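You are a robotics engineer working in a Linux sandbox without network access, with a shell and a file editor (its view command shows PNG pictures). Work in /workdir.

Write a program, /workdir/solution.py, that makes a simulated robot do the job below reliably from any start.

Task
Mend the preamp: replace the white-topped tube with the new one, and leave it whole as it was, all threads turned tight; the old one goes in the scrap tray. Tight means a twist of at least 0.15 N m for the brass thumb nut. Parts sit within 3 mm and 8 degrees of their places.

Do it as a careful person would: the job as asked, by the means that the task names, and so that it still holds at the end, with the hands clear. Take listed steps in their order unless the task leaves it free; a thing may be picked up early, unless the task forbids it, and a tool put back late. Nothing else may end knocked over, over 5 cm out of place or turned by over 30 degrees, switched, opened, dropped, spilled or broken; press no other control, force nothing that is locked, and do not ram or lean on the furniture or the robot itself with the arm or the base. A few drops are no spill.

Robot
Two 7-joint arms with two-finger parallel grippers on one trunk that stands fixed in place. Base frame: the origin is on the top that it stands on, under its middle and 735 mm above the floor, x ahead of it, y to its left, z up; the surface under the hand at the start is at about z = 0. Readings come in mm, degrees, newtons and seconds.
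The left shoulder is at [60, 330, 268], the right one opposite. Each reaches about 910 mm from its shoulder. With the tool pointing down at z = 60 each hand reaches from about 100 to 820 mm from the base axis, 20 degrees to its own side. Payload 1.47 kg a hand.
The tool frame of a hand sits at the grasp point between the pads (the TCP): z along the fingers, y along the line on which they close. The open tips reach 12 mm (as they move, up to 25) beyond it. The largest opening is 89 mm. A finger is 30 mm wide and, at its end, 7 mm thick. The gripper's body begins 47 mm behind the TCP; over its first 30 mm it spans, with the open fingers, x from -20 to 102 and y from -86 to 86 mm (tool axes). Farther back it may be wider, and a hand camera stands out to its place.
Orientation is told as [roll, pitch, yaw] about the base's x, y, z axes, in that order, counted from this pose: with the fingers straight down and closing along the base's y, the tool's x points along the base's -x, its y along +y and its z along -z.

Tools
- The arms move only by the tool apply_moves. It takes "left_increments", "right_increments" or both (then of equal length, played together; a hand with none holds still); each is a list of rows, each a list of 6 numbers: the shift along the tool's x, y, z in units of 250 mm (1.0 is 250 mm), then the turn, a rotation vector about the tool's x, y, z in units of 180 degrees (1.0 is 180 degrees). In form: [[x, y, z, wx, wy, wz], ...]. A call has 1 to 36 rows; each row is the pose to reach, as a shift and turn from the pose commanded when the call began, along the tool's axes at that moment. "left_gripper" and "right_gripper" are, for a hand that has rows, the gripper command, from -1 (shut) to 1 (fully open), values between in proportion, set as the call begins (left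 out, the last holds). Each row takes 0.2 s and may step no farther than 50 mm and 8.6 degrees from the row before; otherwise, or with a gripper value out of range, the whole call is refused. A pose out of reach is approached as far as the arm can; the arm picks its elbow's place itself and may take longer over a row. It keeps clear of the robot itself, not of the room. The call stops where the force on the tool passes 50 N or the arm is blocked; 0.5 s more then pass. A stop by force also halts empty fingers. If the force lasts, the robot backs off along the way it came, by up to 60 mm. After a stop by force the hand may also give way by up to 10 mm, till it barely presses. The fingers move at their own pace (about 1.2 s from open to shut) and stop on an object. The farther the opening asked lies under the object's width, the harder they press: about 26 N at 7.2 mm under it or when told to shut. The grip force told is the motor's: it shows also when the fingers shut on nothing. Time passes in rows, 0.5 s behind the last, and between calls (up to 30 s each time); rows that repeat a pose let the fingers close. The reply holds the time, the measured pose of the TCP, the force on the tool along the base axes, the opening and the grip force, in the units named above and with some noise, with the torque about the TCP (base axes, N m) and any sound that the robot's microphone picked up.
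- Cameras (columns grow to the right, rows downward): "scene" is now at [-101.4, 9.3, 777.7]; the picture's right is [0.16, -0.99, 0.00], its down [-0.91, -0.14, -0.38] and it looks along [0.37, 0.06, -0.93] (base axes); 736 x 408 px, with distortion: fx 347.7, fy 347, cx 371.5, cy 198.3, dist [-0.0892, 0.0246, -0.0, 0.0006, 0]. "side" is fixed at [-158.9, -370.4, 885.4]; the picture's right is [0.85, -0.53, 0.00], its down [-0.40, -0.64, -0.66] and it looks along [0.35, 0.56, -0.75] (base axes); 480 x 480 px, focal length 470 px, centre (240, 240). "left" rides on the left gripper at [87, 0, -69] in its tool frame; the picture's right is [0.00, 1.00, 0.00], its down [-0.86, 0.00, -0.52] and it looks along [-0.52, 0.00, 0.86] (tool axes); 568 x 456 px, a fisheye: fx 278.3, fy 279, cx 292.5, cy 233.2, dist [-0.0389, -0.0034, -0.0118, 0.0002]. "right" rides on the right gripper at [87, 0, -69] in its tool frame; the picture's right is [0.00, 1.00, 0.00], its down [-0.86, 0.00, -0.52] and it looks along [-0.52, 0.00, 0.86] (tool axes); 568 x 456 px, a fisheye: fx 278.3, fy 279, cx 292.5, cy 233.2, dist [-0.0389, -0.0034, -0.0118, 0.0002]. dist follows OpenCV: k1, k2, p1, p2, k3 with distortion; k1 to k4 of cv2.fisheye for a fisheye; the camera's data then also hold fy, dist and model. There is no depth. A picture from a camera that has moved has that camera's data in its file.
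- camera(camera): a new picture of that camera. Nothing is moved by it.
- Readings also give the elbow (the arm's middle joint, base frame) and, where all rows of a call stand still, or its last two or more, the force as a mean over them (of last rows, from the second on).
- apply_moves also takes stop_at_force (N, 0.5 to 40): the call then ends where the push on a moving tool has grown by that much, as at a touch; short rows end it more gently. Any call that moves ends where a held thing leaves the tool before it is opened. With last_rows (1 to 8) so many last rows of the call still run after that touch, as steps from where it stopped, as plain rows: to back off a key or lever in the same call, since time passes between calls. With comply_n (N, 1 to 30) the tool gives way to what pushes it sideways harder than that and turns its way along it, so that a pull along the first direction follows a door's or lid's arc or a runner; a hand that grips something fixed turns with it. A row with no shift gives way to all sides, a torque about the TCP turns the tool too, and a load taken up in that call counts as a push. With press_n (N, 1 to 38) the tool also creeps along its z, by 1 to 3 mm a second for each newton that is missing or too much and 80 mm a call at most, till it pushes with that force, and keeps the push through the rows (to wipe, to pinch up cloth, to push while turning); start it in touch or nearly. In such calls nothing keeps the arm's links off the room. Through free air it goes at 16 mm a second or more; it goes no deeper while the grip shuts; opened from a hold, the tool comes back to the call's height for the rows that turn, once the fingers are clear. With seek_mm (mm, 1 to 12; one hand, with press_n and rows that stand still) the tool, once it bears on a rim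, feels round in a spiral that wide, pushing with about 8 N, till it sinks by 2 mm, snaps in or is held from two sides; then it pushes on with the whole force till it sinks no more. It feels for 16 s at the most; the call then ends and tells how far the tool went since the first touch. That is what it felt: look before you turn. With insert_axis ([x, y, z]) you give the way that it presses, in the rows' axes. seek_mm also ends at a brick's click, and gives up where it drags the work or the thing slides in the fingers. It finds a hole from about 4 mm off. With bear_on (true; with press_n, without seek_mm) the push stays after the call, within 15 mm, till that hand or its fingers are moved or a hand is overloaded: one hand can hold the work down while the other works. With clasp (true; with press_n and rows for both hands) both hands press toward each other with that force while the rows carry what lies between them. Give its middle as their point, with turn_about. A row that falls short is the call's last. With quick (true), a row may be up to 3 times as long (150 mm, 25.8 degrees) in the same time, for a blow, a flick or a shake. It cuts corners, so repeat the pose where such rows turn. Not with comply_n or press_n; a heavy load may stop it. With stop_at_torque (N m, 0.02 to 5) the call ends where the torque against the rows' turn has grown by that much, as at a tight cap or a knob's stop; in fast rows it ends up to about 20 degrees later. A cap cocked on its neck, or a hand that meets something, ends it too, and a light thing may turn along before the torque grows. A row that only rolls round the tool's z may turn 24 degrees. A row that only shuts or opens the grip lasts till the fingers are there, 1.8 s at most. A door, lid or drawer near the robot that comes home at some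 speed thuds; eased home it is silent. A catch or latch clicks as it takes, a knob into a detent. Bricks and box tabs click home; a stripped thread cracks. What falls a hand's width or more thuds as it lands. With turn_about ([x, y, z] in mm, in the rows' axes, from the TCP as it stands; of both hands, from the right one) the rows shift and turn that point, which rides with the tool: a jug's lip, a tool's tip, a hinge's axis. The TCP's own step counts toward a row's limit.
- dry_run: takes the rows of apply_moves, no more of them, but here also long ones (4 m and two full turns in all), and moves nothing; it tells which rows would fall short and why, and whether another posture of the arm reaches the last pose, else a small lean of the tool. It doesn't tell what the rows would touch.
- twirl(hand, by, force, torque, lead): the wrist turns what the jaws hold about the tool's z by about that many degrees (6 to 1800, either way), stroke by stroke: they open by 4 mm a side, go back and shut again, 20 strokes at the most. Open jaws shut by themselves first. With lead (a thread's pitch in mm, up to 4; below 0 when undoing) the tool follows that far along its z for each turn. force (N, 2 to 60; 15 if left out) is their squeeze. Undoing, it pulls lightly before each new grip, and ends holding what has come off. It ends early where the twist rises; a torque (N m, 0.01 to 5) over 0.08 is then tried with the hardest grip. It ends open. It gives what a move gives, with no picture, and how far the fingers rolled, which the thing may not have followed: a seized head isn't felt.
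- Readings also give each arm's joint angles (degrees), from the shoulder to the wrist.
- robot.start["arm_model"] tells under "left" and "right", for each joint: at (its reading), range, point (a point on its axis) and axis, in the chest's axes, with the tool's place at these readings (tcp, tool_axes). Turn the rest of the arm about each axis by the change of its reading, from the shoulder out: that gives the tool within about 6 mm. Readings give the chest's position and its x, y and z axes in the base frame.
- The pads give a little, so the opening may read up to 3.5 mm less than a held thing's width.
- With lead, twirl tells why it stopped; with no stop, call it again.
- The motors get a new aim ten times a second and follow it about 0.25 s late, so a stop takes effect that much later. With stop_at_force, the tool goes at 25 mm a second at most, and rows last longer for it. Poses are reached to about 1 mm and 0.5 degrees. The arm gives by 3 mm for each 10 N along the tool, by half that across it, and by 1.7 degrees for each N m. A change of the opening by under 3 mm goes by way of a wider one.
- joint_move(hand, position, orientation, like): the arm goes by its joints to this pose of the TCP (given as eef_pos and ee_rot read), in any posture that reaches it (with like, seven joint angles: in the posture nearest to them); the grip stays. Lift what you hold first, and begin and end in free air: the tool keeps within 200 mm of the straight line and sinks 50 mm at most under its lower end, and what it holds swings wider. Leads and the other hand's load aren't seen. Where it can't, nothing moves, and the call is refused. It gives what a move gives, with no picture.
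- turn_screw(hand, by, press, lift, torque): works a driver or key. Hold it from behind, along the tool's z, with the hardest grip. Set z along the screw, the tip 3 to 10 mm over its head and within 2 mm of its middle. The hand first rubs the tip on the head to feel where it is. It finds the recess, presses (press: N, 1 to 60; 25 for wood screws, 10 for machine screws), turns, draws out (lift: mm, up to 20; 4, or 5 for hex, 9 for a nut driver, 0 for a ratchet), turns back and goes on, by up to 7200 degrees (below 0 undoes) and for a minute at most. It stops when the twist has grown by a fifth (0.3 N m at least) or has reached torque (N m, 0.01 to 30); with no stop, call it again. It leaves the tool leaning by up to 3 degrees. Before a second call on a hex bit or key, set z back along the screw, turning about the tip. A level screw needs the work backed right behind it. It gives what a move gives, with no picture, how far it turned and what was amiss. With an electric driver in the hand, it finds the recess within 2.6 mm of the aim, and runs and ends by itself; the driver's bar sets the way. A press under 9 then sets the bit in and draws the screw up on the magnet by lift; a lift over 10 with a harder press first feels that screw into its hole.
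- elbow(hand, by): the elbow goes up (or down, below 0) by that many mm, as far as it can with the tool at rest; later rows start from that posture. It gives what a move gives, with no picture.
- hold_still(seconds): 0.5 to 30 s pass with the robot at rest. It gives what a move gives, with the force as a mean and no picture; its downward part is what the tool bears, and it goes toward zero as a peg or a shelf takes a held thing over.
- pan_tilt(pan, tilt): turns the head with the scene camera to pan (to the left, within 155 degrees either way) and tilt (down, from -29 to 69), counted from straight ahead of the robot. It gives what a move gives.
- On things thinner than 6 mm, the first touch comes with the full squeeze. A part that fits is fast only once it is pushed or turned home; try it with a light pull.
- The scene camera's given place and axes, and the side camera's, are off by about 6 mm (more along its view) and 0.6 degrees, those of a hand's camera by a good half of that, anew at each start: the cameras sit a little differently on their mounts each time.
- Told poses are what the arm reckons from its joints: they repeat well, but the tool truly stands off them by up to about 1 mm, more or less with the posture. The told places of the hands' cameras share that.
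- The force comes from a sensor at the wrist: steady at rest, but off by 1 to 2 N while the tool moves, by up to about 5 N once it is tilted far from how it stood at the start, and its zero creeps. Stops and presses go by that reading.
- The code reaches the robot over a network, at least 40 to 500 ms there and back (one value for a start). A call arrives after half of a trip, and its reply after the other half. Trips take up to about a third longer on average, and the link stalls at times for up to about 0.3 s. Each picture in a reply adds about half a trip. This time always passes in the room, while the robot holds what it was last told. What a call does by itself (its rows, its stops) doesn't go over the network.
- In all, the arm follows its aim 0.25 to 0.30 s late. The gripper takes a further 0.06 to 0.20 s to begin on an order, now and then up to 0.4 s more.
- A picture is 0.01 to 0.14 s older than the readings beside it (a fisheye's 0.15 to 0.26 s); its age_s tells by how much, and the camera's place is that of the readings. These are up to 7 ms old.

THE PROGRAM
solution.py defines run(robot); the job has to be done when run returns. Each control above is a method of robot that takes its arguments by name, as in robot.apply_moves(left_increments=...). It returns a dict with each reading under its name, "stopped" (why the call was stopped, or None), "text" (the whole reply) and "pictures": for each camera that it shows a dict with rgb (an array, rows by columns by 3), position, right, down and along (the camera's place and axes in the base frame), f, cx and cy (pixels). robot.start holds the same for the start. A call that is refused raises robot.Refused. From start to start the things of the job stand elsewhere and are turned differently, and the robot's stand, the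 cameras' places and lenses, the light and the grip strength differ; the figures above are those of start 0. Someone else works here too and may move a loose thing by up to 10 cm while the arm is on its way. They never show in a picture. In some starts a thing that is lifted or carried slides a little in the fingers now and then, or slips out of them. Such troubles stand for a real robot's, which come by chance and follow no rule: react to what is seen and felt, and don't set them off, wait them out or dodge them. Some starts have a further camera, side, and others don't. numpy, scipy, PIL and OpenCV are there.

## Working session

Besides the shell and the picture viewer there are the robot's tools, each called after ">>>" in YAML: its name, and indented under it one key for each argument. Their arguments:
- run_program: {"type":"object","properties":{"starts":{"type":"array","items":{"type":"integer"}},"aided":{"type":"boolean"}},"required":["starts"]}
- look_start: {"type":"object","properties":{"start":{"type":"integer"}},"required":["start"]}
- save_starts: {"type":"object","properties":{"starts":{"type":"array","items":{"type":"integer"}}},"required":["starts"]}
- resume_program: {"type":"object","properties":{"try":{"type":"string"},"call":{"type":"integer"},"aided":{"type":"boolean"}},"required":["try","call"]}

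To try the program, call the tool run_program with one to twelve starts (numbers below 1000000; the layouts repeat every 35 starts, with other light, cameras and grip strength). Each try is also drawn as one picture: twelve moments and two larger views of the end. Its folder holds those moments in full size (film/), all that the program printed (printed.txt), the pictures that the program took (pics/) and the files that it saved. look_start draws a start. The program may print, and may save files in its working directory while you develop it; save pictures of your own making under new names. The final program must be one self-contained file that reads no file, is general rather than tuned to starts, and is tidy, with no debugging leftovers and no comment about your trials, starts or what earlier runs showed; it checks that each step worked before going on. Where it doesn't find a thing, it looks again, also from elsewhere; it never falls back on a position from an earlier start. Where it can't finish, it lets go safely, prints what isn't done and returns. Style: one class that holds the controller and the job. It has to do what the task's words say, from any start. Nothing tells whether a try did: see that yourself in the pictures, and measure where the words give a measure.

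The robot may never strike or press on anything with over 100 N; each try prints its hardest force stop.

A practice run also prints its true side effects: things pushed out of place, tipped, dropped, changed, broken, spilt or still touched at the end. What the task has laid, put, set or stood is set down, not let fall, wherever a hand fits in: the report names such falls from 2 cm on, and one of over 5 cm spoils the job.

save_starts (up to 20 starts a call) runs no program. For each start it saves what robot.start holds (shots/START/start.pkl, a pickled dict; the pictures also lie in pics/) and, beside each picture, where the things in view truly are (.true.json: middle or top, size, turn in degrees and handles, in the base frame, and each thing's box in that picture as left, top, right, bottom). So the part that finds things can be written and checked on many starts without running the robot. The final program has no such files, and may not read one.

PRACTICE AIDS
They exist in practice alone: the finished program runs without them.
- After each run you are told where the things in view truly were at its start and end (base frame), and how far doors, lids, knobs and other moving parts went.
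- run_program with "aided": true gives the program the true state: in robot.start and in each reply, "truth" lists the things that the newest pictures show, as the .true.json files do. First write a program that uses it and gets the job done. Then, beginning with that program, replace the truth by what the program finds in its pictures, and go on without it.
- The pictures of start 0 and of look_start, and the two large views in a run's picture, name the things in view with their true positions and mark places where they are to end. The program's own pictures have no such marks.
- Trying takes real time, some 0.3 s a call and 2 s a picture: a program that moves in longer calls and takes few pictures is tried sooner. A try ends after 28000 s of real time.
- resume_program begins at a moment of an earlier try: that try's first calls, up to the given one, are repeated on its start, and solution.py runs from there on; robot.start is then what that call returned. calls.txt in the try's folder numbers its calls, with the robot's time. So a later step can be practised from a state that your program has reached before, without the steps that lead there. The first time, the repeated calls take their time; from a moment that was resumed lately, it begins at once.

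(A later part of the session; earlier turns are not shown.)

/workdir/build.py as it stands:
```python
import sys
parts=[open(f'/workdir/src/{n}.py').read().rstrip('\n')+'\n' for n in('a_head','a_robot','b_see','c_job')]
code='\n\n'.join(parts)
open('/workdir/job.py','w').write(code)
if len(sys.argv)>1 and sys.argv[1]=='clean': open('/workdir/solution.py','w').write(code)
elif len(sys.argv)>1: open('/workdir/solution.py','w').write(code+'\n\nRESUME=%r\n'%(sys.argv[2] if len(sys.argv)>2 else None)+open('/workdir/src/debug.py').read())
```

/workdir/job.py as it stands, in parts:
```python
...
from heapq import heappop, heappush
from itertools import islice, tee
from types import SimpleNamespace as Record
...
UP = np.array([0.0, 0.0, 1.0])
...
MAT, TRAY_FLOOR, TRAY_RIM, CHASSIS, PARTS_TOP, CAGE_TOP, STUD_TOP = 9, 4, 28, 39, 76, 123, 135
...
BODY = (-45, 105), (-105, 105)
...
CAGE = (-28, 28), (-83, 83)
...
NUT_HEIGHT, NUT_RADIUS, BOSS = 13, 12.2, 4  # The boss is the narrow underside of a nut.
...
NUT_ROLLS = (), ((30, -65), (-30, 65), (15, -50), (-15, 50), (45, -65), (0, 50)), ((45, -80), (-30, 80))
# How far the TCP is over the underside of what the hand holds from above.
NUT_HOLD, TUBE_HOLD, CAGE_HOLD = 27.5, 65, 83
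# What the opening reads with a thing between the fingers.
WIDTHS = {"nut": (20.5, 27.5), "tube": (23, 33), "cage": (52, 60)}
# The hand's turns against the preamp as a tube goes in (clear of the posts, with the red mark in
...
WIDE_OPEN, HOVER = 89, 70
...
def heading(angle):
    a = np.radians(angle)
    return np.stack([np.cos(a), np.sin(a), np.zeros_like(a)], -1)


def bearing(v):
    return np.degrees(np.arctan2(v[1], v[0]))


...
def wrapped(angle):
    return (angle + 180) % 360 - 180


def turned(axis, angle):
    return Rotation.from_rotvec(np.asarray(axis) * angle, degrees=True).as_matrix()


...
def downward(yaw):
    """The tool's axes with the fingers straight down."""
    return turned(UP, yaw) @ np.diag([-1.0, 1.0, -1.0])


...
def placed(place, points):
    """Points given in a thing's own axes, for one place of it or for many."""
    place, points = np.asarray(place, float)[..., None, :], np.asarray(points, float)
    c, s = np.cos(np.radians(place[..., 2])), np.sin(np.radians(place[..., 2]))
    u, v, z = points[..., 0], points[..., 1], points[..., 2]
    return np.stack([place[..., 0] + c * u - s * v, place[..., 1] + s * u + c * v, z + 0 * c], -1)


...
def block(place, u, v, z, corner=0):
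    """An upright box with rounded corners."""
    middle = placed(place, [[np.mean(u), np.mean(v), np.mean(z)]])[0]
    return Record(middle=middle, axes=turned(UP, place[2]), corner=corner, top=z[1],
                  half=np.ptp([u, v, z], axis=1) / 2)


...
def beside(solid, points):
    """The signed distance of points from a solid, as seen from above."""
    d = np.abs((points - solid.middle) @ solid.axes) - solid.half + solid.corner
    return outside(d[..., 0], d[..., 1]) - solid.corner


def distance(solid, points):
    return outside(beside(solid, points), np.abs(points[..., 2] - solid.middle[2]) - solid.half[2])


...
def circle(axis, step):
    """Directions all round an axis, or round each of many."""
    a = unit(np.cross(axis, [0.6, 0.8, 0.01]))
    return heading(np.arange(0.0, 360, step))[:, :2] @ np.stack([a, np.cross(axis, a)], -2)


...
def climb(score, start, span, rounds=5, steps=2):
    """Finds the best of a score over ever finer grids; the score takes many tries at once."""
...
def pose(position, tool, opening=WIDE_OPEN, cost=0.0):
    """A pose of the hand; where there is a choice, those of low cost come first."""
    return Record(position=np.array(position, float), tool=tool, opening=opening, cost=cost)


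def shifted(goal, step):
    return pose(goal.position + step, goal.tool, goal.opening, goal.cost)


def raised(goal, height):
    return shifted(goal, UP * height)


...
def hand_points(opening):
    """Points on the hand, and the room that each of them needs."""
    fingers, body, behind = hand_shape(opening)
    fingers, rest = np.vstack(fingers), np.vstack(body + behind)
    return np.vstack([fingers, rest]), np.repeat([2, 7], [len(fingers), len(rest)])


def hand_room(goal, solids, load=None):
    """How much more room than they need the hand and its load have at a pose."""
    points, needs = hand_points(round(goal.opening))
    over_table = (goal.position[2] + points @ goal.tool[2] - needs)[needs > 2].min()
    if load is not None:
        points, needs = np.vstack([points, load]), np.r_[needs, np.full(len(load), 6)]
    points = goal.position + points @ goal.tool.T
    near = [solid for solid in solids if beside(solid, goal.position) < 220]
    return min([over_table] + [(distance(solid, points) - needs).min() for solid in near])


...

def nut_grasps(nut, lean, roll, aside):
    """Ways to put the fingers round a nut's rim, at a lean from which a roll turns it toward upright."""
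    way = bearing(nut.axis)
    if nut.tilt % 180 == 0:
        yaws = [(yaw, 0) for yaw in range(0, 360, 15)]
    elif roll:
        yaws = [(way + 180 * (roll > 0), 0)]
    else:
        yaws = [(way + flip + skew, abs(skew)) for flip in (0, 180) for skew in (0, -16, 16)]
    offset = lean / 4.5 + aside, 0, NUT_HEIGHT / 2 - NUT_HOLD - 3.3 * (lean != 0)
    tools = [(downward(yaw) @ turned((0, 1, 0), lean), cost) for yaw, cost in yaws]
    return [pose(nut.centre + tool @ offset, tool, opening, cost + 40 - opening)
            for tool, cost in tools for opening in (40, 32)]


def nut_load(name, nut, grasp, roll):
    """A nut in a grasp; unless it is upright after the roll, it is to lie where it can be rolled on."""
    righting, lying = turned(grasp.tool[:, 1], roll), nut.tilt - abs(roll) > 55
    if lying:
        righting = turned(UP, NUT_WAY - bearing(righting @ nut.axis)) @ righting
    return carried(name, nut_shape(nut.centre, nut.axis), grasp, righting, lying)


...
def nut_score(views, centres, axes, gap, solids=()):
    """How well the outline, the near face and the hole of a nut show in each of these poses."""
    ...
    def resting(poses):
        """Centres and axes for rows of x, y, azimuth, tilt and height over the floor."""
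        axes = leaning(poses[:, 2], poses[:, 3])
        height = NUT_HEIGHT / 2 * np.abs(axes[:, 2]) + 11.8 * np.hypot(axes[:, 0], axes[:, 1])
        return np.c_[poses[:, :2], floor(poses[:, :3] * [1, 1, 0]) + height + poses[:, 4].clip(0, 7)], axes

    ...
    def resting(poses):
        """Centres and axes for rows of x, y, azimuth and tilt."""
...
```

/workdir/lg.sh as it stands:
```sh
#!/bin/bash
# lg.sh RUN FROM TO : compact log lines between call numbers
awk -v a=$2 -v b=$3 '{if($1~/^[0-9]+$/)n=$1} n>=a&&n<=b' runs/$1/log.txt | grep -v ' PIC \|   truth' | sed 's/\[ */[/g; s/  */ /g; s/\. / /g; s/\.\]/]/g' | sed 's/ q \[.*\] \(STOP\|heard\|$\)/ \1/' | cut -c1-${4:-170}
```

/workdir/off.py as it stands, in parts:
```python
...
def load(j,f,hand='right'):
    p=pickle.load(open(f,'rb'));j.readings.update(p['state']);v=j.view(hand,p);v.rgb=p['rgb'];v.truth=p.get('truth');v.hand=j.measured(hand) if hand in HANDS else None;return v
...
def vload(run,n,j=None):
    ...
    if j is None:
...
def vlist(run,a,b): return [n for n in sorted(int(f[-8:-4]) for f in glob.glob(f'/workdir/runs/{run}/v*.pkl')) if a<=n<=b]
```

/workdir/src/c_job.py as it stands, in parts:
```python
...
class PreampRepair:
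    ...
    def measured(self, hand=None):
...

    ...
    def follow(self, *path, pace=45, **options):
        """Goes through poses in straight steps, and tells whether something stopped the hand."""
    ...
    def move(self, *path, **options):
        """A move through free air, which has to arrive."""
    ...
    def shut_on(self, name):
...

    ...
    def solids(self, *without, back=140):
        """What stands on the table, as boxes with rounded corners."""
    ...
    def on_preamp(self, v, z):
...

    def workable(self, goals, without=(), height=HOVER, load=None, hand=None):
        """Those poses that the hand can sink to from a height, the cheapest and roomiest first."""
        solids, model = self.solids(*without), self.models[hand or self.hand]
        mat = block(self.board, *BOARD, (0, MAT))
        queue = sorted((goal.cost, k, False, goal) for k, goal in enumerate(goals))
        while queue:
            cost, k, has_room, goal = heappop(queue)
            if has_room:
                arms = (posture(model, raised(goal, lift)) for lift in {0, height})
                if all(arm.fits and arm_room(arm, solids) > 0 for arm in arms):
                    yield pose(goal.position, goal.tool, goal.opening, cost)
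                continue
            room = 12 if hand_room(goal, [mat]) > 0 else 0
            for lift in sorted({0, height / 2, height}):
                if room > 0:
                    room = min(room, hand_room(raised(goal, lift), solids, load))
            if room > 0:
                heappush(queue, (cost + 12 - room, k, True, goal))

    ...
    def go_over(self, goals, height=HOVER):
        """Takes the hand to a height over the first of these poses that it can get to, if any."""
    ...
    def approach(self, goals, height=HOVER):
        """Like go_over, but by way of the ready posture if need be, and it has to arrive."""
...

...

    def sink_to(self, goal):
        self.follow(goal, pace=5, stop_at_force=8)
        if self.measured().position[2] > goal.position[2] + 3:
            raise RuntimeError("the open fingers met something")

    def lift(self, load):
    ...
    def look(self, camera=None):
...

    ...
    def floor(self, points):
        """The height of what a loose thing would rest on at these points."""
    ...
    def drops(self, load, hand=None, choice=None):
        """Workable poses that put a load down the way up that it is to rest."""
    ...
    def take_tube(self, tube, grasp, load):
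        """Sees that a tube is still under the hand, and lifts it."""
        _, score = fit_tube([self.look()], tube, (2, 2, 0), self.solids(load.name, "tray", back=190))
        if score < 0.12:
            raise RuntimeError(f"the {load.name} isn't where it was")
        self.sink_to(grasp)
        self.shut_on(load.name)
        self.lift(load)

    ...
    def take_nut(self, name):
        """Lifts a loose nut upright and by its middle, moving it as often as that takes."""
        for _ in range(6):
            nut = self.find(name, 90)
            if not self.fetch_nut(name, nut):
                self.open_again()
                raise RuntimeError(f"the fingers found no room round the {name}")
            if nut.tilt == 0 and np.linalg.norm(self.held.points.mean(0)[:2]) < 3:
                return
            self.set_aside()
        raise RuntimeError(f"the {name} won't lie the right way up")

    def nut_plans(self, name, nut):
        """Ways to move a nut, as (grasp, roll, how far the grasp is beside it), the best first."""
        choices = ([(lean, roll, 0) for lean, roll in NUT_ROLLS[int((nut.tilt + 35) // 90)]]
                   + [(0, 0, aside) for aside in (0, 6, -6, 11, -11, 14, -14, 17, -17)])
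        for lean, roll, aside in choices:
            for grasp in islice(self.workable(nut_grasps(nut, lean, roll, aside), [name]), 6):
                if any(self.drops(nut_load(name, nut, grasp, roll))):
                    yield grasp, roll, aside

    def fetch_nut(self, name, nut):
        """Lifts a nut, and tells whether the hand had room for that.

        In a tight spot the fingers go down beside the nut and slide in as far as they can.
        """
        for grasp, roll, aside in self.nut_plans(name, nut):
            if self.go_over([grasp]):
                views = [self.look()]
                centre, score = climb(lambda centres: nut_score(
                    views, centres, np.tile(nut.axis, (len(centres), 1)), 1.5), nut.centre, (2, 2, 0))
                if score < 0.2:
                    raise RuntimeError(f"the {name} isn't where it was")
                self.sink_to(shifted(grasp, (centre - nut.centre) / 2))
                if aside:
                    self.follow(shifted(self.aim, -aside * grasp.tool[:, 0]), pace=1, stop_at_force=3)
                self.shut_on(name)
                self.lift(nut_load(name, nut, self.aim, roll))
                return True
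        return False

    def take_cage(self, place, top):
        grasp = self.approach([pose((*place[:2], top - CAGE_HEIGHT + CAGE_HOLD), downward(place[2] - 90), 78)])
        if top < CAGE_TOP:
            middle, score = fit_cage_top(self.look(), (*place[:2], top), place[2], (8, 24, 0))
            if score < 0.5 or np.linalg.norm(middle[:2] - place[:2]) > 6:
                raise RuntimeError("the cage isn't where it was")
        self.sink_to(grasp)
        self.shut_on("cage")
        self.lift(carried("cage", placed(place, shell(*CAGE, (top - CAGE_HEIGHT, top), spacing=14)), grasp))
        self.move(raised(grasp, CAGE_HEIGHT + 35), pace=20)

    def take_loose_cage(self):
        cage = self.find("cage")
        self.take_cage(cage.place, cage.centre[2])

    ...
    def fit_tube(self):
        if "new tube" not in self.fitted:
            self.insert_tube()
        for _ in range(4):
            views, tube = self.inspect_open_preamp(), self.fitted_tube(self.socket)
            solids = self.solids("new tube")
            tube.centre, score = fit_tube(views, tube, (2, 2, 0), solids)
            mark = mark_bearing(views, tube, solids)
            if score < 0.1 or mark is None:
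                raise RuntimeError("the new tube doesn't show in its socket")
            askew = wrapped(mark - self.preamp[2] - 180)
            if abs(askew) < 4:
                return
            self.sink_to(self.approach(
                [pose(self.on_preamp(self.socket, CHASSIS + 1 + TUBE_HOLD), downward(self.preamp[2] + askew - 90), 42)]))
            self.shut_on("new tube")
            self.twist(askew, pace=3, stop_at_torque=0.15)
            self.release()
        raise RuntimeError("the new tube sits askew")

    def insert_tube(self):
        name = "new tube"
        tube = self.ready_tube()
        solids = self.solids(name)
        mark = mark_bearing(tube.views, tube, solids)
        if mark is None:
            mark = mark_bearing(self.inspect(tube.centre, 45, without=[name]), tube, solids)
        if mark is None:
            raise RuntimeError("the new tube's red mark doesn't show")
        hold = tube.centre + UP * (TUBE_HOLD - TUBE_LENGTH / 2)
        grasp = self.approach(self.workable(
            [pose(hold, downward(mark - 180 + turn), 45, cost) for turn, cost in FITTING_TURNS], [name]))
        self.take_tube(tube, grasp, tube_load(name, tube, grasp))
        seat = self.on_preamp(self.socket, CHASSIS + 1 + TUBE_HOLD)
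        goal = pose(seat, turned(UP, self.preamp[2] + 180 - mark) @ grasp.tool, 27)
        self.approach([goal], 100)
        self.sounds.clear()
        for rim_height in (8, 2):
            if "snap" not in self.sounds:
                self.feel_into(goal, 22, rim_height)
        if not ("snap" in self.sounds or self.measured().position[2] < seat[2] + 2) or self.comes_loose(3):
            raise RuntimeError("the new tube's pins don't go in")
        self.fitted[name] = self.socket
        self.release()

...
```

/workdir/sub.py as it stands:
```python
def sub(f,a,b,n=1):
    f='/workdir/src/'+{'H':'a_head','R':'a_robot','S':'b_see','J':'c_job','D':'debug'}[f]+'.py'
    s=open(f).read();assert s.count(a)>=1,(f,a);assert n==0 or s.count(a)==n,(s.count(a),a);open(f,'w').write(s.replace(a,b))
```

```bash
cd /workdir; ./lg.sh 039_start31 150 205 200; echo; ./lg.sh 039_start31 300 315 200; grep -A0 'truth' runs/039_start31/log.txt | sed -n '4p;9p'; ls runs/039_start31 | head -30
```

```text
150 t296 r 8 [244.9 268.2 155.9] [0 0 113] F [0.1 -0.1 0.1] Mz 0.0 w 34.4 
 nuts [(268, 91), (132, -90)]
151 t297 r 1 {'gripper': -1.0} [244.5 268.2 156.2] [0 0 113] F [-0.4 -0.2 0.4] Mz -0.02 w 23.2 
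 nuts [(268, 90), (132, -90)]
152 t299 r 8 [244.8 267.6 156.6] [0 -0 -67] F [0.2 -3.2 1 ] Mz -0.03 w 23.2 
 nuts [(268, -89), (132, -90)]
153 t301 r 1 {'gripper': -0.24} [244.9 267.6 156.6] [0 -0 -67] F [0.2 0 0.1] Mz -0.01 w 34.4 
 nuts [(268, -89), (132, -90)]
154 t303 r 8 [244.6 268.6 157.1] [0 0 113] F [-0.2 -0.3 0.4] Mz 0.0 w 34.4 
 nuts [(268, -89), (132, -90)]
155 t304 r 1 {'gripper': -1.0} [244.4 268.3 156.2] [0 0 113] F [0.1 0.1 0.2] Mz -0.01 w 23.2 
 nuts [(268, -89), (132, -90)]
156 t306 r 8 [244.9 267.4 156.5] [0 -0 -67] F [0.3 -3 0.8] Mz -0.02 w 23.2 
 nuts [(268, 91), (132, -90)]
157 t308 r 1 {'gripper': -0.24} [244.7 268.4 156.5] [0 -0 -67] F [0.2 -0.2 0.2] Mz 0.0 w 34.4 
 nuts [(268, 91), (132, -90)]
158 t310 r 8 [244.4 267.9 156.6] [0 -0 113] F [0.2 -0.2 0.2] Mz 0.0 w 34.4 
 nuts [(268, 91), (132, -90)]
159 t312 r 1 {'gripper': -1.0} [244.8 267.6 156.8] [0 -0 113] F [0.1 -0.2 0.3] Mz -0.01 w 23.2 
 nuts [(268, 91), (132, -90)]
160 t314 r 8 [244.3 268.2 157.4] [0 -0 -67] F [0 0 0.3] Mz -0.01 w 23.2 
 nuts [(268, -89), (132, -90)]
161 t316 r 7 {'stop_at_force': 5} [244.6 268.1 163.6] [0 -0 -67] F [0.2 0.1 -0.1] Mz -0.01 w 23.2 
162 t318 r 6 [244.6 267.8 179.3] [0 -0 -67] F [0.3 -0.2 -0.3] Mz 0.0 w 23.2 
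163 t319 r 4 [244.5 268.3 234.2] [-0 0 -67] F [0.2 -0.2 -0.1] Mz -0.01 w 22.7 
165 t321 r 22 [244.7 268.2 233.9] [-0 0 -67] F [0.2 -0.1 0.1] Mz -0.01 w 0.0 STOP stopped in row 1 (right hand): the held thing left the tool; the commanded pose is now the measured one
166 t322 r 1 {'gripper': -0.66} [244.7 268.2 233.9] [-0 0 -67] F [0 -0.1 0.3] Mz -0.01 w 14.7 
!! the left nut slipped out
## let go after call 166 02:43:13 preamp [244.5 200 -0.2]
167 t323 r 3 [244.8 268.1 260 ] [-0 0 -67] F [0 0 0.3] Mz -0.01 w 14.7 
## draw back after call 167 02:43:13 preamp [244.5 200 -0.2]
169 t325 r 1 {'gripper': 1.0} [244.9 268.1 259.8] [-0 0 -67] F [0.1 0 0.4] Mz 0.0 w 88.8 
170 t328 r 11 [360.4 -30 366.2] [0 0 -135] F [0.1 -0.1 0.1] Mz 0.0 w 88.8 
171 t329 r J [360.7 -30.1 366.2] [0 0 -135] F [0.2 0 0.2] Mz 0.0 w 88.8 
## take off the left nut after call 171 02:43:16 preamp [244.5 200 -0.2]
173 t335 r 22 [252.4 171.1 245.2] [0 0 96] F [0.2 -0.1 0.3] Mz 0.0 w 88.8 
174 t336 r 2 [244.8 178.4 238.5] [0 0 90] F [-0.1 -0.3 0.3] Mz 0.0 w 88.8 
175 t336 r 1 [244.7 178.4 238.4] [0 0 90] F [-0.1 -0.3 0 ] Mz 0.0 w 88.8 
178 t340 r 15 [334.3 268.5 237.6] [0 0 -180] F [0.1 -0.3 -0.1] Mz -0.01 w 88.8 
179 t341 r 1 [334.3 268.4 237.5] [0 0 180] F [0.1 -0.3 0.2] Mz -0.01 w 88.8 
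182 t346 r 19 [244.5 308 258.3] [0 0 -90] F [0.1 -0.2 0.1] Mz 0.0 w 88.8 
183 t347 r 1 [244.6 308 258.3] [0 0 -90] F [0.1 -0.2 -0.1] Mz 0.0 w 88.8 
186 t351 r 15 [244.4 268.6 298.3] [0 -0 -0] F [0 0 0] Mz 0.0 w 88.8 
187 t352 r 1 [244.6 268.6 298.1] [0 -0 -0] F [-0.1 -0.1 0.1] Mz 0.0 w 88.8 
 = spot_nut None
 = spot_nut {centre=[287.01, 260.42, 48.54] axis=[0.13, 0.25, -0.96] tilt=163.75 score=0.47}
189 t355 r J {'by': 200} [244.8 268 297.9] [-0 -0 -0] F [0.1 -0.5 0.3] Mz 0.0 w 88.8 
191 t357 r 5 [335.6 273.2 237.3] [-0 0 15] F [0.1 0 0.1] Mz 0.0 w 88.8 
192 t358 r 1 [335.3 273.2 237.6] [-0 0 15] F [0.2 0 0.2] Mz 0.0 w 88.8 
195 t362 r 15 [263.8 347.4 149 ] [0 -0 -75] F [0.3 -0.3 0 ] Mz 0.0 w 88.8 
196 t363 r 1 [263.7 347.3 148.8] [0 -0 -75] F [0.4 0 0.1] Mz 0.0 w 88.8 
199 t367 r 14 [287.2 260.1 208.7] [-0 -0 -165] F [0.3 -0.4 0.1] Mz 0.0 w 88.8 
200 t368 r 1 [287.1 260.2 208.4] [-0 -0 -165] F [0.1 -0.3 0.1] Mz 0.0 w 88.8 
203 t372 r 14 [310.3 173.6 148.7] [-0 0 105] F [0.2 -0.1 0.2] Mz 0.0 w 88.8 
204 t372 r 1 [310.3 173.6 148.6] [-0 0 105] F [0.3 -0.3 0.2] Mz 0.0 w 88.8 
 = spot_nut {centre=[287.51, 260.67, 45.5] axis=[0.0, 0.0, -1.0] tilt=180.0 score=0.58}
## take off the right nut after call 205 02:43:52 preamp [244.5 200 -0.2]

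300 t540 r 5 [229.7 -5 161.9] [0 0 -90] F [0.3 -0.3 0.3] Mz 0.0 w 67.5 
## lay the nuts ready after call 300 02:46:19 preamp [243.9 200.3 -0.1]
302 t541 r 1 {'gripper': 1.0} [229.7 -4.9 161.7] [0 0 -90] F [0.2 -0.4 0.4] Mz 0.0 w 88.8 
303 t546 r 22 [216.7 189.2 160.5] [-0 -0 -7] F [0 -0.3 0.6] Mz 0.0 w 88.8 
304 t549 r 7 [199.8 237.3 145.6] [0 0 15] F [0.4 -0.7 0.5] Mz 0.0 w 88.8 
305 t550 r 1 [200 237.3 145.7] [0 0 15] F [0.3 -0.3 0.4] Mz 0.0 w 88.8 
308 t556 r 22 [262.3 256.6 301.4] [0 -0 -115] F [0.4 -0.4 0.5] Mz 0.0 w 88.8 
309 t558 r 11 [287.1 260.4 205.8] [0 0 -165] F [0.1 -0.4 0.3] Mz 0.0 w 88.8 
310 t559 r 1 [287.1 260.4 205.8] [0 0 -165] F [0.5 -0.4 0.3] Mz 0.0 w 88.8 
313 t563 r 14 [311 174.3 145.5] [-0 -0 105] F [0.3 -0.3 0.6] Mz 0.0 w 88.8 
314 t564 r 1 [311.1 174.4 145.6] [-0 -0 105] F [0.2 -0.3 0.6] Mz 0.0 w 88.8 
 = spot_nut {centre=[288.67, 261.98, 45.5] axis=[0.0, 0.0, -1.0] tilt=180.0 score=0.65}
## put the old tube in the tray after call 315 02:46:39 preamp [243.9 200.3 -0.1]
--
   truth [(tube cage, 245, 200, 81, -90, 0), (tube, 245, 226, 77, -90, 0), (tube, 336, -14, 46, 84, 0), (brass thu, 288, 261, 45, -77, 180), (brass thu, 245, 132, 129, -90, 0), (white-top, 245, 174, 77, -90, 0), (scrap tra, 233, -245, 4, -105, None), (tube prea, 269, 200, 72, -90, 0), (scrap tra, 233, -245, 14, -105, 0), (preamp bo, 275, 200, 12, -90, 0)]
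calls.txt
film
film.png
log.txt
pics
printed.txt
s0000.pkl
s0042.pkl
s0100.pkl
s0166.pkl
s0167.pkl
s0171.pkl
s0205.pkl
s0277.pkl
s0300.pkl
s0315.pkl
s0362.pkl
s0442.pkl
s0486.pkl
s0597.pkl
s0699.pkl
s0700.pkl
s0704.pkl
s0819.pkl
s0821.pkl
s0825.pkl
s1000.pkl
s1001.pkl
s1005.pkl
solution.py
```

```bash
cd /workdir; ./lg.sh 039_start54 600 650 200; cat src/b_see.py | sed -n 1,445p | grep -n 'def ' 
```

```text
601 t1053 r 1 {'gripper': -0.1} [195.9 42.1 116.7] [0 -0 0] F [0.3 -0.3 0.6] Mz 0.02 w 40.0 
602 t1058 r 22 [256.5 44.7 180.8] [-0 0 -145] F [0.4 0 0.3] Mz 0.02 w 40.0 
603 t1061 r 12 [284.5 42.4 108.1] [-0 0 150] F [0.4 -0.2 0.3] Mz 0.02 w 40.0 
604 t1062 r 1 [284.5 42.4 108.3] [-0 0 150] F [0.5 -0.1 0.4] Mz 0.02 w 40.0 
 = climb [284.84, 42.57, 17.09] 0.84
606 t1066 r 15 {'stop_at_force': 8} [284.3 42.5 38.4] [-0 0 150] F [0.1 0 0.6] Mz 0.02 w 40.0 
607 t1068 r 1 {'gripper': -1.0} [284.3 42.4 38.2] [-0 0 150] F [0.2 0.2 0.5] Mz 0.02 w 24.0 
608 t1069 r 6 [284.1 42.3 53.9] [0 0 150] F [0.3 -0.1 -0.2] Mz 0.02 w 24.0 
609 t1071 r 4 [284.8 42.3 108.4] [0 0 150] F [0.5 0 -0.3] Mz 0.01 w 24.0 
611 t1074 r 12 [267.2 202.7 201 ] [0 -0 171] F [-1.1 0.7 0.1] Mz 0.02 w 0.0 STOP stopped in row 9 (right hand): the held thing left the tool; the commanded pose is now the measured one heard: thud
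612 t1075 r 1 {'gripper': -0.66} [270.5 201.1 202.3] [0 -0 170] F [0.3 -0.1 0.4] Mz 0.02 w 14.8 
!! the left nut slipped out
## let go after call 612 02:54:42 preamp [242.8 198.9 0.3]
613 t1076 r 4 [270.6 201 261.2] [0 -0 170] F [0.5 0 0.2] Mz 0.02 w 14.8 
614 t1077 r 2 [267.4 202.5 259.4] [0 -0 170] F [0.7 -0.1 0.2] Mz 0.01 w 14.8 
## draw back after call 614 02:54:43 preamp [242.8 198.9 0.3]
616 t1079 r 1 {'gripper': 1.0} [266.9 202.5 259.5] [0 -1 170] F [0.5 -0.1 0.2] Mz 0.01 w 88.8 
617 t1082 r 13 [360 -29.3 366.2] [-0 0 -135] F [0.4 0.1 0.3] Mz 0.01 w 88.8 
618 t1083 r J [361.1 -29.8 366.1] [-0 0 -135] F [0.5 0.2 0.4] Mz 0.01 w 88.8 
## tighten the left nut after call 618 02:54:46 preamp [242.8 198.9 0.3]
620 t1089 r 22 [245.5 152.4 276.9] [-0 -0 -36] F [0.6 0 0.3] Mz 0.02 w 88.8 
621 t1091 r 9 [176 202.2 237.3] [-0 0 -0] F [0.3 -0.1 0.3] Mz 0.02 w 88.8 
622 t1092 r 1 [176.2 202 237.3] [-0 0 -0] F [0.3 -0.2 0.4] Mz 0.01 w 88.8 
625 t1097 r 17 [267 292.2 237.2] [-0 -0 -90] F [0.5 0.1 0.1] Mz 0.01 w 88.8 
626 t1098 r 1 [267.1 292.2 237.6] [0 0 -90] F [0.4 0 0.3] Mz 0.01 w 88.8 
629 t1102 r 19 [357.1 202.4 238.4] [0 0 -180] F [0.3 -0.2 0.3] Mz 0.02 w 88.8 
630 t1103 r 1 [357 202.5 238.3] [0 0 -180] F [0.4 0 -0.1] Mz 0.01 w 88.8 
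633 t1107 r 15 [267.1 113 238 ] [-0 -0 90] F [0.4 0.1 0.2] Mz 0.01 w 88.8 
634 t1108 r 1 [267.2 113.1 238 ] [-0 -0 90] F [0.5 0.2 0.1] Mz 0.01 w 88.8 
 = spot_nut None
 = spot_nut {centre=[285.17, 82.26, 16.91] axis=[0.0, 0.0, 1.0] tilt=0.0 score=0.62}
637 t1113 r 6 [308.5 -5.1 116.7] [0 0 105] F [0.4 -0.1 0.5] Mz 0.02 w 88.8 
638 t1114 r 1 [308.8 -4.8 117.1] [0 0 105] F [0.2 -0.2 0.3] Mz 0.01 w 88.8 
641 t1118 r 14 [372.5 105.8 117 ] [0 0 -165] F [0.2 -0.2 0.4] Mz 0.01 w 88.8 
642 t1119 r 1 [372.5 105.6 117.1] [0 0 -165] F [0.2 -0.3 0.5] Mz 0.01 w 88.8 
645 t1122 r 13 [285.2 82 177 ] [0 0 -75] F [0.5 0 0.1] Mz 0.01 w 88.8 
646 t1123 r 1 [285.3 82.1 176.9] [0 0 -75] F [0.5 -0.1 0 ] Mz 0.01 w 88.8 
649 t1127 r 16 [197.5 59.3 116.4] [0 -0 15] F [0.3 -0.3 0.3] Mz 0.01 w 88.8 
650 t1128 r 1 [197.7 59.1 116.5] [0 -0 15] F [0.6 -0.2 0.2] Mz 0.01 w 88.8 
3:def make_view(picture):
17:def remount(view, mount):
23:def blank_hand(view, hand):
34:def project(view, points):
49:def sample(view, points):
58:def lightness(tones):
62:def darkness(tones):
66:def greyness(tones):
70:def redness(tones):
74:def brassiness(tones):
80:def tint(tones):
85:def brownness(view, tones):
90:def mean_seen(values, prior):
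95:def outline_score(views, places, shape, z, look, gap, solids=(), wall=0):
112:def cage_score(views, places, gap, top):
116:def hole_score(views, places, top):
127:def fit_cage_top(view, middle, turn, span):
133:    def score(gap, middles):
141:def preamp_score(views, places, gap, caged, solids):
148:def fit_place(score, place, span):
156:def face_score(views, tops, gap, solids=()):
171:def fit_nut(views, top, span, solids=()):
177:def nut_score(views, centres, axes, gap, solids=()):
198:def tube_evidence(view, centres, axes, gap, solids):
207:    def at(along, radius=0.0, angle=0.0):
212:    def edge(points, normals, signed=False):
219:    def ripple(points):
246:def tube_score(views, centres, axes, gap, solids=()):
252:def fit_tube(views, tube, span, solids=()):
254:    def score(gap):
261:def whiteness(views, tube):
272:def mark_bearing(views, tube, solids=()):
290:def caged_preamp(views):
312:def patch(around, reach, spacing, z=0):
318:def free_of(solids, points, room):
322:def spot_tray(views, around, reach):
341:def spot_cage(views, around, reach, turn, floor):
355:def spot_nut(views, around, reach, floor, solids):
357:    def resting(poses):
363:    def score(poses, gap):
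367:    def refined(start):
397:def spot_tube(views, around, reach, floor, solids):
399:    def resting(poses):
409:    def score(poses, gap):
413:    def refined(start):
```

```bash
cd /workdir; sed -n 355,396p src/b_see.py; sed -n 156,196p src/b_see.py; for r in runs/03[3-9]_start*; do if [ -f $r/log.txt ]; then grep -H '^!!' $r/log.txt | sed 's/runs.//; s/.log.txt//' ; fi; done | awk -F'!!' '{print $2}' | sort | uniq -c | sort -rn; ls -d runs/03[3-9]_start* | wc -l; grep -h '^## stand the new' runs/03[6-9]_start*/log.txt | sed 's/.*preamp//' | sort -u | head -40
```

```text
def spot_nut(views, around, reach, floor, solids):
    """A nut that lies either way up, on its side or leaning."""
    def resting(poses):
        """Centres and axes for rows of x, y, azimuth, tilt and height over the floor."""
        axes = leaning(poses[:, 2], poses[:, 3])
        height = NUT_HEIGHT / 2 * np.abs(axes[:, 2]) + 11.8 * np.hypot(axes[:, 0], axes[:, 1])
        return np.c_[poses[:, :2], floor(poses[:, :3] * [1, 1, 0]) + height + poses[:, 4].clip(0, 7)], axes

    def score(poses, gap):
        centres, axes = resting(poses)
        return nut_score(views, centres, axes, gap, solids) * free_of(solids, centres, 4)

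    def refined(start):
        flat = start[3] % 180 == 0
        span = [3, 3, 0, 0, 3 * (start[3] == 0)] if flat else [3, 3, 20, 20, 0]
        best, value = climb(partial(score, gap=1.5), start, span)
        if not flat and abs(best[3] - 90) > 75:
            return refined(np.r_[best[:2], 0, 180 * (best[3] > 90), 0])
        return best, value + 0.03 * flat

    plane = patch(around, reach, 2.5)
    plane[..., 2] = floor(plane) + 9
    brass = mean_seen(np.stack([brassiness(sample(view, plane)) for view in views], -1), 0.5)
    fits = []
    for seed in peaks((cv2.blur(brass, (7, 7)) - 0.2) * free_of(solids, plane, 6), 5):
        x, y = plane.reshape(-1, 3)[seed, :2, None] + np.arange(-6, 7, 3)
        half = np.arange(0, 180, 30)
        for kind in (([0], [0], [0, 5]), ([0], [180], [0]), (half, [90], [0]), (half + 180, [90], [0]),
                     (2 * half, [30], [0]), (2 * half, [150], [0])):
            poses = grid(x, y, *kind).reshape(-1, 5)
            values = score(poses, 2.5)
            if values.max() > 0.15:
                fits.append(refined(poses[values.argmax()]))
    best, value = max(fits, key=lambda fit: fit[1], default=(None, 0))
    if value < 0.35:
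        return None
    (centre,), (axis,) = resting(best[None])
    heights = nut_shape(centre, axis)[:, 2]
    return Record(centre=centre, axis=axis, tilt=best[3], score=value,
                  solid=post(centre, 13, (heights.min(), heights.max())))


def face_score(views, tops, gap, solids=()):
    """How well a nut's top face shows round each of these points."""
    ring, tops = heading(np.arange(0, 360, 15.0)), tops[:, None]
    terms = []
    for view in views:
        blur = max(gap, np.linalg.norm(view.eye - tops[0]) / 180)
        hub, face, edge, beyond = (sample(view, tops + ring * r)
                                   for r in (2.9, 5.5, NUT_RADIUS - blur, NUT_RADIUS + blur))
        step = 0.7 * (brassiness(edge) - brassiness(beyond)) + lightness(edge - beyond)
        term = (np.tanh(step) + 0.5 * np.tanh(2 * lightness(face - hub))
                + 0.5 * (brassiness(face) + brassiness(edge) - 1.5)) / 1.5
        terms.append(np.where(hidden(solids, view.eye, tops), np.nan, term))
    return mean_seen(np.concatenate(terms, -1), 4)


def fit_nut(views, top, span, solids=()):
    """The middle of a nut's top within a span of a given point, and its score."""
    top, _ = climb(lambda tops: face_score(views, tops, 3, solids), top, span, 1, 6)
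    return climb(lambda tops: face_score(views, tops, 0.8, solids), top, np.minimum(span, 2.5), 6)


def nut_score(views, centres, axes, gap, solids=()):
    """How well the outline, the near face and the hole of a nut show in each of these poses."""
    ring, centre, axis = circle(axes, 15), centres[:, None], axes[:, None]
    top, under = (centre + 11.5 * ring + axis * (NUT_HEIGHT / 2 - drop) for drop in (0, NUT_HEIGHT - BOSS))
    terms = []
    for view in views:
        sight = unit(view.eye - centre)
        facing = (sight * axis).sum(-1, keepdims=True)
        outward = unit(np.cross(np.cross(axis, ring), sight) * np.sign(facing))
        edge = np.where((outward * axis).sum(-1, keepdims=True) > 0, top, under)
        inner, outer, body = (brassiness(sample(view, points)) for points in
                              (edge - gap * outward, edge + gap * outward, (edge + centre) / 2))
        rim_, mouth = np.where(facing > 0, top, under), centre + axis * np.sign(facing) * NUT_HEIGHT / 2
        deep, face, beyond = (lightness(sample(view, rim_ + k * gap * outward)) for k in (-1.8, -0.6, 0.8))
        hole = lightness(sample(view, mouth + 5 * ring) - sample(view, mouth + 1.2 * ring))
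        end = np.tanh(3 * np.abs(face - beyond)) - np.tanh(3 * np.abs(face - deep)) + 0.6 * np.tanh(2 * hole)
        term = (inner - outer + 0.5 * (body - 1) + end * (2 * np.abs(facing[..., 0])).clip(0, 1)) / 2
        terms.append(np.where(hidden(solids, view.eye, edge), np.nan, term))
    return mean_seen(np.concatenate(terms, -1), 6)

      9  the fingers found no room round the left nut
      7  the right nut slipped out
      7  the fingers found no room round the new tube
      6  the new tube's pins don't go in
      5  the fingers found no room round the right nut
      5  the cage slipped out
      4  the left nut slipped out
      4  the cage isn't where it was
      3  there is no clear way for the arm
      3  the cage isn't to be seen
      3  the cage didn't meet the ground where it should
      2  the fingers missed the right nut
      2  the cage doesn't go over the tubes and its studs
      1  the tray isn't where it was
      1  the fingers missed the left nut
44
 [194.6 148.8  -0. ]
 [194.7 148.8  -0. ]
 [195.  149.9  -0. ]
 [195.  150.5  -0.1]
 [195.1 149.9  -0. ]
 [244.  199.8   0.1]
 [244.  200.4   0.2]
 [244.3 200.5   0.1]
 [244.5 200.   -0.2]
 [244.5 200.2   0. ]
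 [244.6 199.5   0.1]
 [244.6 199.6  -0.3]
 [244.6 199.8  -0.4]
 [244.6 199.9  -0.3]
 [244.7 199.5  -0.5]
 [244.7 199.7   0. ]
 [244.7 199.8  -0.1]
 [244.8 200.6  -0.2]
 [245.1 199.6  -0. ]
 [245.1 200.7   0.2]
 [245.1 250.    0. ]
 [245.2 200.3  -0.3]
 [245.3 199.1   0.1]
 [245.4 199.8  -0.4]
 [245.4 200.2  -0.4]
 [245.6 199.4  -0.2]
 [245.6 199.6   0.1]
 [245.6 199.7   0.3]
 [245.6 200.   -0. ]
 [245.7 199.5   0.1]
 [245.8 199.4   0.1]
 [245.8 199.9   0.1]
 [246.  199.7   0. ]
```

```bash
cd /workdir; cp -r src src_bak039; cat > t20.py <<'E'
"coverage of nut grasps round the preamp"
from off import *
import sys
from multiprocessing import Pool
j,v=vload('039_start54',vlist('039_start54',640,660)[0])
j.preamp=j.board=np.array([244.5,200,0.]);j.last_seen={}
tray=j.loose['tray']
def setup(case):
    j.loose={'tray':tray}
    j.fitted={'other tube':26,'new tube':-26}
    if case=='on': j.fitted.update({'cage':0,'right nut':-68,'left nut':68})
    else: j.loose['cage']=block((*placed(j.board,[[-15,-204,0]])[0,:2],0),*CAGE,(9,93))
def room(goal,solids,needs,height=110):
    pts,nd=hand_points(round(goal.opening));nd=np.where(nd>2,needs[1],needs[0])
    P=goal.position+pts@goal.tool.T
    for lift in (0,25,50,80,110):
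        for s in solids:
            if (distance(s,P+UP*lift)-nd).min()<0: return False
    return True
def first(args):
    case,u,v=args;setup(case)
    c=placed(j.preamp,[[u,v,0]])[0];fl=j.floor(c);c[2]=fl+6.5
    S=[s for s in j.solids(back=190) if beside(s,c)<150]
    if min(distance(s,c+np.vstack([12.1*circle(UP,30),[[0,0,0]]])).min() for s in S)<0: return '#'
    S.sort(key=lambda s:beside(s,c))
    if fl<CHASSIS and beside(block(j.preamp,*BODY,(0,1)),c)>70: return ' '
    for sym,leans,needs in (('.',(0,),(2,7)),('l',(12,-12),(2,7)),('t',(0,),(0.7,2)),('u',(12,-12),(.7,2)),('L',(25,-25),(2,7)),('U',(25,-25),(.7,2))):
        for aside in (0,6,-6,11,-11):
            for lean in leans:
                for yaw in range(0,360,15):
                    if abs(wrapped(yaw-bearing(c-j.models['right'].point[0])))<15: continue
                    for op in (32,) if needs[0]>1 else (30,):
                        tool=downward(yaw)@turned((0,1,0),lean)
                        g=pose(c+tool@(lean/4.5,0,-21-3.3*abs(lean)/30)+aside*downward(yaw)[:,0],tool,op)
                        if room(g,S,needs): return sym if abs(aside)<7 else sym+'*'
    return 'X'
if __name__=='__main__':
    U=np.arange(137,-90,-6.5);V=np.r_[np.arange(143.5,-150,-13)+0.3]
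    U=[138,128,118,98,85,72,60,52,43,35,20,0,-20,-40,-58,-71,-80,-95];V=[140,128,118,98,85,70,55,40,25,12,0,-12,-25,-40,-50,-60,-70,-85,-98,-118,-128,-140]
    with Pool(2) as p:
        for case in('on','off'):
            R=p.map(first,[(case,u,v) for u in U for v in V]);print(case);print('     '+''.join(f'{v:<5}'[:4]+'' for v in V))
            for i,u in enumerate(U): print(f'{u:4} '+''.join(f'{r:4}' for r in R[i*len(V):(i+1)*len(V)]))
E
time python3 t20.py
```

```text
on
     140 128 118 98  85  70  55  40  25  12  0   -12 -25 -40 -50 -60 -70 -85 -98 -118-128-140
 138 .   .   .   .   .*  .*  .*  .*  .*  .*  .*  .*  .*  .*  .*  .*  .   .   .   .   .   .   
 128 .   .   .   .*  l   l   l   l   l   l   l   l   l   l   l   l   l   l   .*  .   .   .   
 118 .   .   .   l*  l*  l*  l*  l*  l*  l*  l*  l*  l*  l*  l*  l*  l*  l*  l   .   .   .   
  98 .   .   .   .   #   #   #   #   #   #   t   .   #   #   .*  #   #   .   .   .   .   .   
  85 .   .   .   .   #   .   .   .   .   #   X   #   #   #   #   #   #   #   .   .   .   .   
  72 .   .   .   .*  #   .   .   .   .   #   X   #   #   #   #   #   #   #   .   .   .   .   
  60 .   .   .*  .*  #   .   .   .   .   #   X   X   #   #   X   #   #   #   .*  .*  .   .   
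  52 .   .   .*  .*  #   #   #   #   #   #   X   X   t   X   X   X   t   U   .*  .*  .   .   
  43 .   l   l*  .*  X   X   X   X   X   X   X   X   t*  X   X   X   t*  X   .   l*  l   .   
  35 .   l   l*  l   #   #   #   #   #   #   #   #   #   #   #   #   #   #   .*  l*  l   .*  
  20 .*  l   l*  l   #   #   #   .   .   .   .   .   .   .   .   #   #   #   l   l*  l   .*  
   0 l   l   l*  l   #   #   #   .   .   .   .   .   .   .   #   #   #   #   l   l*  l   .*  
 -20 l   l   l*  l   #   #   #   .   .   .   .   .   .   .   .   #   #   #   l   l*  l   .*  
 -40 .   l   l   .*  X   #   #   #   #   #   #   #   #   #   #   #   #   l   .*  l*  l   .   
 -58 .   l*  u*  X   #   #   #   #   #   #   #   #   #   #   #   #   #   #   X   .*  .   .   
 -71 l   u   u*  X   X   X   X   X   u*  l*  l*  l*  l*  l*  l*  l*  l*  l   l*  .   .   .   
 -80 l*  u*  U   X   X   X   X   t*  l   l   l   l   l   l   l   l   l   l   .   .   .   .   
 -95 L   L   U   X   X   U   u   l*  .   .   .   .   .   .   .   .   .   .   .   .   .   .   
off
     140 128 118 98  85  70  55  40  25  12  0   -12 -25 -40 -50 -60 -70 -85 -98 -118-128-140
 138 .   .   .   .   .   .   .   .   .   .   .   .   .   .   .   .   .   .   .   .   .   .   
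 128 .   .   .   .*  l   l   l   l   l   l   l   l   l   .   .   .   .   .   .   .   .   .   
 118 .   .   .   .   .   .   .*  l*  l*  l*  l*  l*  l*  l*  l*  .   .   .   .   .   .   .   
  98 .   .   .   .   #   #   #   #   #   #   .   .   #   #   .*  #   #   .   .   .   .   .   
  85 .   .   .   .   #   .   .   .   .   #   .   #   #   #   #   #   #   #   .   .   .   .   
  72 .   .   .   .   #   .   .   .   .   #   u   #   #   #   #   #   #   #   .   X   u   .   
  60 .   .   .   .   #   .   .   .   .   #   u*  t*  #   #   t*  #   #   #   .   X   U*  .   
  52 .   .   .   .   #   #   #   #   #   #   X   .   .   .   .   .   .   .   .   X   U*  .   
  43 .   .   .   .   t*  t*  u*  X   t   u   u   t   .   .   t   .   .   .   .   X   X   .   
  35 .   .   l*  .   t   t   u   u   t   u   u   .*  .*  .*  .   .   .   .*  .   X   X   .*  
  20 .   .   l*  .   .*  t*  X   #   #   #   X   #   #   #   u*  t*  t*  t*  t   #   #   #   
   0 .   .*  l*  .   l*  #   #   #   #   #   #   #   #   #   #   t*  #   t*  t   #   .   .   
 -20 .   .   l*  .   .*  u   X   #   #   #   X   #   #   #   u*  t*  t*  t*  t   #   .   .   
 -40 .   .   .   .   .   .*  l   .   .   .   .   .   .   .   .   .   .   l*  t   #   .   .   
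 -58 .   .*  t   X   #   #   #   #   #   #   #   #   #   #   #   #   #   #   X   l*  l*  l*  
 -71 l   l   l   u   X   X   X   .*  .*  .*  .*  .*  .*  .*  .*  .*  .   .   .   .   .   .*  
 -80 l   l   l   u   X   u   u*  .   .   .   .   .   .   .   .   .   .   .   .   .   .   .   
 -95 L   L   L   U   U   u   l   .*  .   .   .   .   .   .   .   .   .   .   .   .   .   .   
real	0m25.661s
user	0m40.093s
sys	0m0.187s
```

```bash
cd /workdir; cat > e1.py <<'E'
from sub import sub
sub('H','''WIDTHS = {"nut": (20.5, 27.5),''','''WIDTHS = {"nut": (9, 27.5),''')
sub('H','''# How far the TCP is over the underside''','''# How to get at a nut in a tight spot: the hand's lean, how far beside the nut the fingers go down,
# and the share of its usual room that the hand keeps.
NUT_REACHES = sorted(product((0, 12, -12, 25, -25), (0, 6, -6, 11, -11, 15, -15), (1, 0.6, 0.3)),
                     key=lambda reach: abs(reach[0]) / 3 + reach[1] ** 2 / 10 - 14 * reach[2])
# How far the TCP is over the underside''')
sub('H','import islice, tee','import islice, product, tee')
sub('R' if False else 'H','''def hand_room(goal, solids, load=None):
    """How much more room than they need the hand and its load have at a pose."""
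    points, needs = hand_points(round(goal.opening))
    over_table = (goal.position[2] + points @ goal.tool[2] - needs)[needs > 2].min()
''','''def hand_room(goal, solids, load=None, share=1):
    """How much more than this share of their usual room the hand and its load have at a pose."""
    points, needs = hand_points(round(goal.opening))
    over_table = (goal.position[2] + points @ goal.tool[2] - needs)[needs > 2].min()
    needs = needs * share
''') if 'def hand_room' in open('src/a_head.py').read() else sub('R','''def hand_room(goal, solids, load=None):
    """How much more room than they need the hand and its load have at a pose."""
    points, needs = hand_points(round(goal.opening))
    over_table = (goal.position[2] + points @ goal.tool[2] - needs)[needs > 2].min()
''','''def hand_room(goal, solids, load=None, share=1):
    """How much more than this share of their usual room the hand and its load have at a pose."""
    points, needs = hand_points(round(goal.opening))
    over_table = (goal.position[2] + points @ goal.tool[2] - needs)[needs > 2].min()
    needs = needs * share
''')
s=open('src/a_robot.py').read()
a=s.index('def nut_grasps');b=s.index('def nut_load')
s=s[:a]+'''def nut_grasps(nut, lean, roll, aside):
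    """Ways to put the fingers round a nut, at a lean from which a roll turns it toward upright."""
    way, rim_, faces = bearing(nut.axis), (40, 34, 30), (26, 20)
    if nut.tilt % 180 == 0:
        choices = [(yaw, rim_, 0) for yaw in range(0, 360, 15)]
    elif roll:
        choices = [(way + 180 * (roll > 0), rim_, 0)]
    else:
        choices = [(way + turn + skew, faces if turn % 180 else rim_, abs(skew))
                   for turn in range(0, 360, 90 if abs(nut.tilt - 90) < 25 else 180) for skew in (0, -16, 16)]
    offset = lean / 4.5, 0, NUT_HEIGHT / 2 - NUT_HOLD - min(abs(lean) / 6, 3.3)
    tools = [(downward(yaw) @ turned((0, 1, 0), lean), -aside * heading(yaw), openings, cost)
             for yaw, openings, cost in choices]
    return [pose(nut.centre + step + tool @ offset, tool, opening, cost + 6 * k)
            for tool, step, openings, cost in tools for k, opening in enumerate(openings)]


'''+s[b:]
open('src/a_robot.py','w').write(s)
sub('J','height=HOVER, load=None, hand=None):','height=HOVER, load=None, hand=None, share=1):')
sub('J','hand_room(goal, [mat]) > 0','hand_room(goal, [mat], None, share) > 0')
sub('J','hand_room(raised(goal, lift), solids, load))','hand_room(raised(goal, lift), solids, load, share))')
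s=open('src/c_job.py').read()
a=s.index('    def nut_plans');b=s.index('    def take_cage')
s=s[:a]+'''    def fetch_nut(self, name, nut):
        """Lifts a nut in a grasp with which it can be put down, and tells whether that worked."""
        rolls = [(lean, 0, 1, roll) for lean, roll in NUT_ROLLS[int((nut.tilt + 35) // 90)]]
        misses = 0
        for lean, aside, share, roll in rolls + [(*reach, 0) for reach in NUT_REACHES]:
            grasps = islice(self.workable(nut_grasps(nut, lean, roll, aside), [name], share=share), 6)
            grasp = self.go_over(grasp for grasp in grasps if any(self.drops(nut_load(name, nut, grasp, roll))))
            if grasp and self.pinch_nut(name, nut, grasp, aside):
                self.lift(nut_load(name, nut, self.aim, roll))
                return True
            misses += bool(grasp)
            if misses == 4:
                break
        return False

    def pinch_nut(self, name, nut, grasp, aside):
        """Sees that a nut is still under the hand and shuts the fingers on it, unless they meet something.

        Fingers that go down beside the nut first slide in as far as they can.
        """
        views, over = [self.look()], self.aim
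        centre, score = climb(lambda centres: nut_score(
            views, centres, np.tile(nut.axis, (len(centres), 1)), 1.5), nut.centre, (2, 2, 0))
        if score < 0.2:
            raise RuntimeError(f"the {name} isn't where it was")
        if not self.sinks_to(shifted(grasp, (centre - nut.centre) / 2)):
            self.move(over, pace=20)
            return False
        if aside:
            self.follow(shifted(self.aim, aside * np.cross(grasp.tool[:, 1], UP)), pace=1, stop_at_force=3)
        self.shut_on(name)
        return True

'''+s[b:]
open('src/c_job.py','w').write(s)
sub('J','''    def sink_to(self, goal):
        self.follow(goal, pace=5, stop_at_force=8)
        if self.measured().position[2] > goal.position[2] + 3:
            raise RuntimeError("the open fingers met something")
''','''    def sinks_to(self, goal):
        self.follow(goal, pace=5, stop_at_force=8)
        return self.measured().position[2] < goal.position[2] + 3

    def take_hold(self, name, grasp):
        if not self.sinks_to(grasp):
            raise RuntimeError(f"the open fingers met something by the {name}")
        self.shut_on(name)
''')
sub('J','''        self.sink_to(grasp)
        self.shut_on(load.name)
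''','''        self.take_hold(load.name, grasp)
''')
sub('J','''        self.sink_to(grasp)
        self.shut_on(name)
''','''        self.take_hold(name, grasp)
''')
sub('J','''        self.sink_to(grasp)
        self.shut_on("cage")
''','''        self.take_hold("cage", grasp)
''')
sub('J','''            self.sink_to(self.approach(
                [pose(self.on_preamp(self.socket, CHASSIS + 1 + TUBE_HOLD), downward(self.preamp[2] + askew - 90), 42)]))
            self.shut_on("new tube")
''','''            seat = self.on_preamp(self.socket, CHASSIS + 1 + TUBE_HOLD)
            self.take_hold("new tube", self.approach([pose(seat, downward(self.preamp[2] + askew - 90), 42)]))
''')
sub('J','''            if nut.tilt == 0 and np.linalg.norm(self.held.points.mean(0)[:2]) < 3:
''','''            square = self.held.resting[2, 2] < -0.999 and self.held.width > 2 * NUT_RADIUS - 4
            if nut.tilt == 0 and square and np.linalg.norm(self.held.points.mean(0)[:2]) < 3:
''')
E
python3 e1.py && python3 build.py && grep -n 'sink_to' job.py; python3 - <<'E'
from job import *
t=downward(30);print(t[:,0],-heading(30),np.cross(t[:,1],UP))
print(NUT_REACHES[:30])
E
```

```text
[-0.8660254 -0.5        0.       ] [-0.8660254 -0.5       -0.       ] [ 0.8660254  0.5       -0.       ]
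[(0, 0, 1), (0, 6, 1), (0, -6, 1), (12, 0, 1), (-12, 0, 1), (0, 0, 0.6), (12, 6, 1), (12, -6, 1), (-12, 6, 1), (-12, -6, 1), (25, 0, 1), (-25, 0, 1), (0, 6, 0.6), (0, -6, 0.6), (12, 0, 0.6), (-12, 0, 0.6), (0, 0, 0.3), (25, 6, 1), (25, -6, 1), (-25, 6, 1), (-25, -6, 1), (0, 11, 1), (0, -11, 1), (12, 6, 0.6), (12, -6, 0.6), (-12, 6, 0.6), (-12, -6, 0.6), (0, 6, 0.3), (0, -6, 0.3), (12, 0, 0.3)]
```

```bash
cd /workdir; python3 build.py dev /workdir/runs/039_start54/s0618.pkl; sed -n '616,620p' runs/039_start54/calls.txt | cut -c1-150
```

```text
616 1079.2 s apply_moves
617 1082.5 s apply_moves
618 1083.4 s joint_move
619 1083.8 s dry_run
620 1088.9 s apply_moves
```

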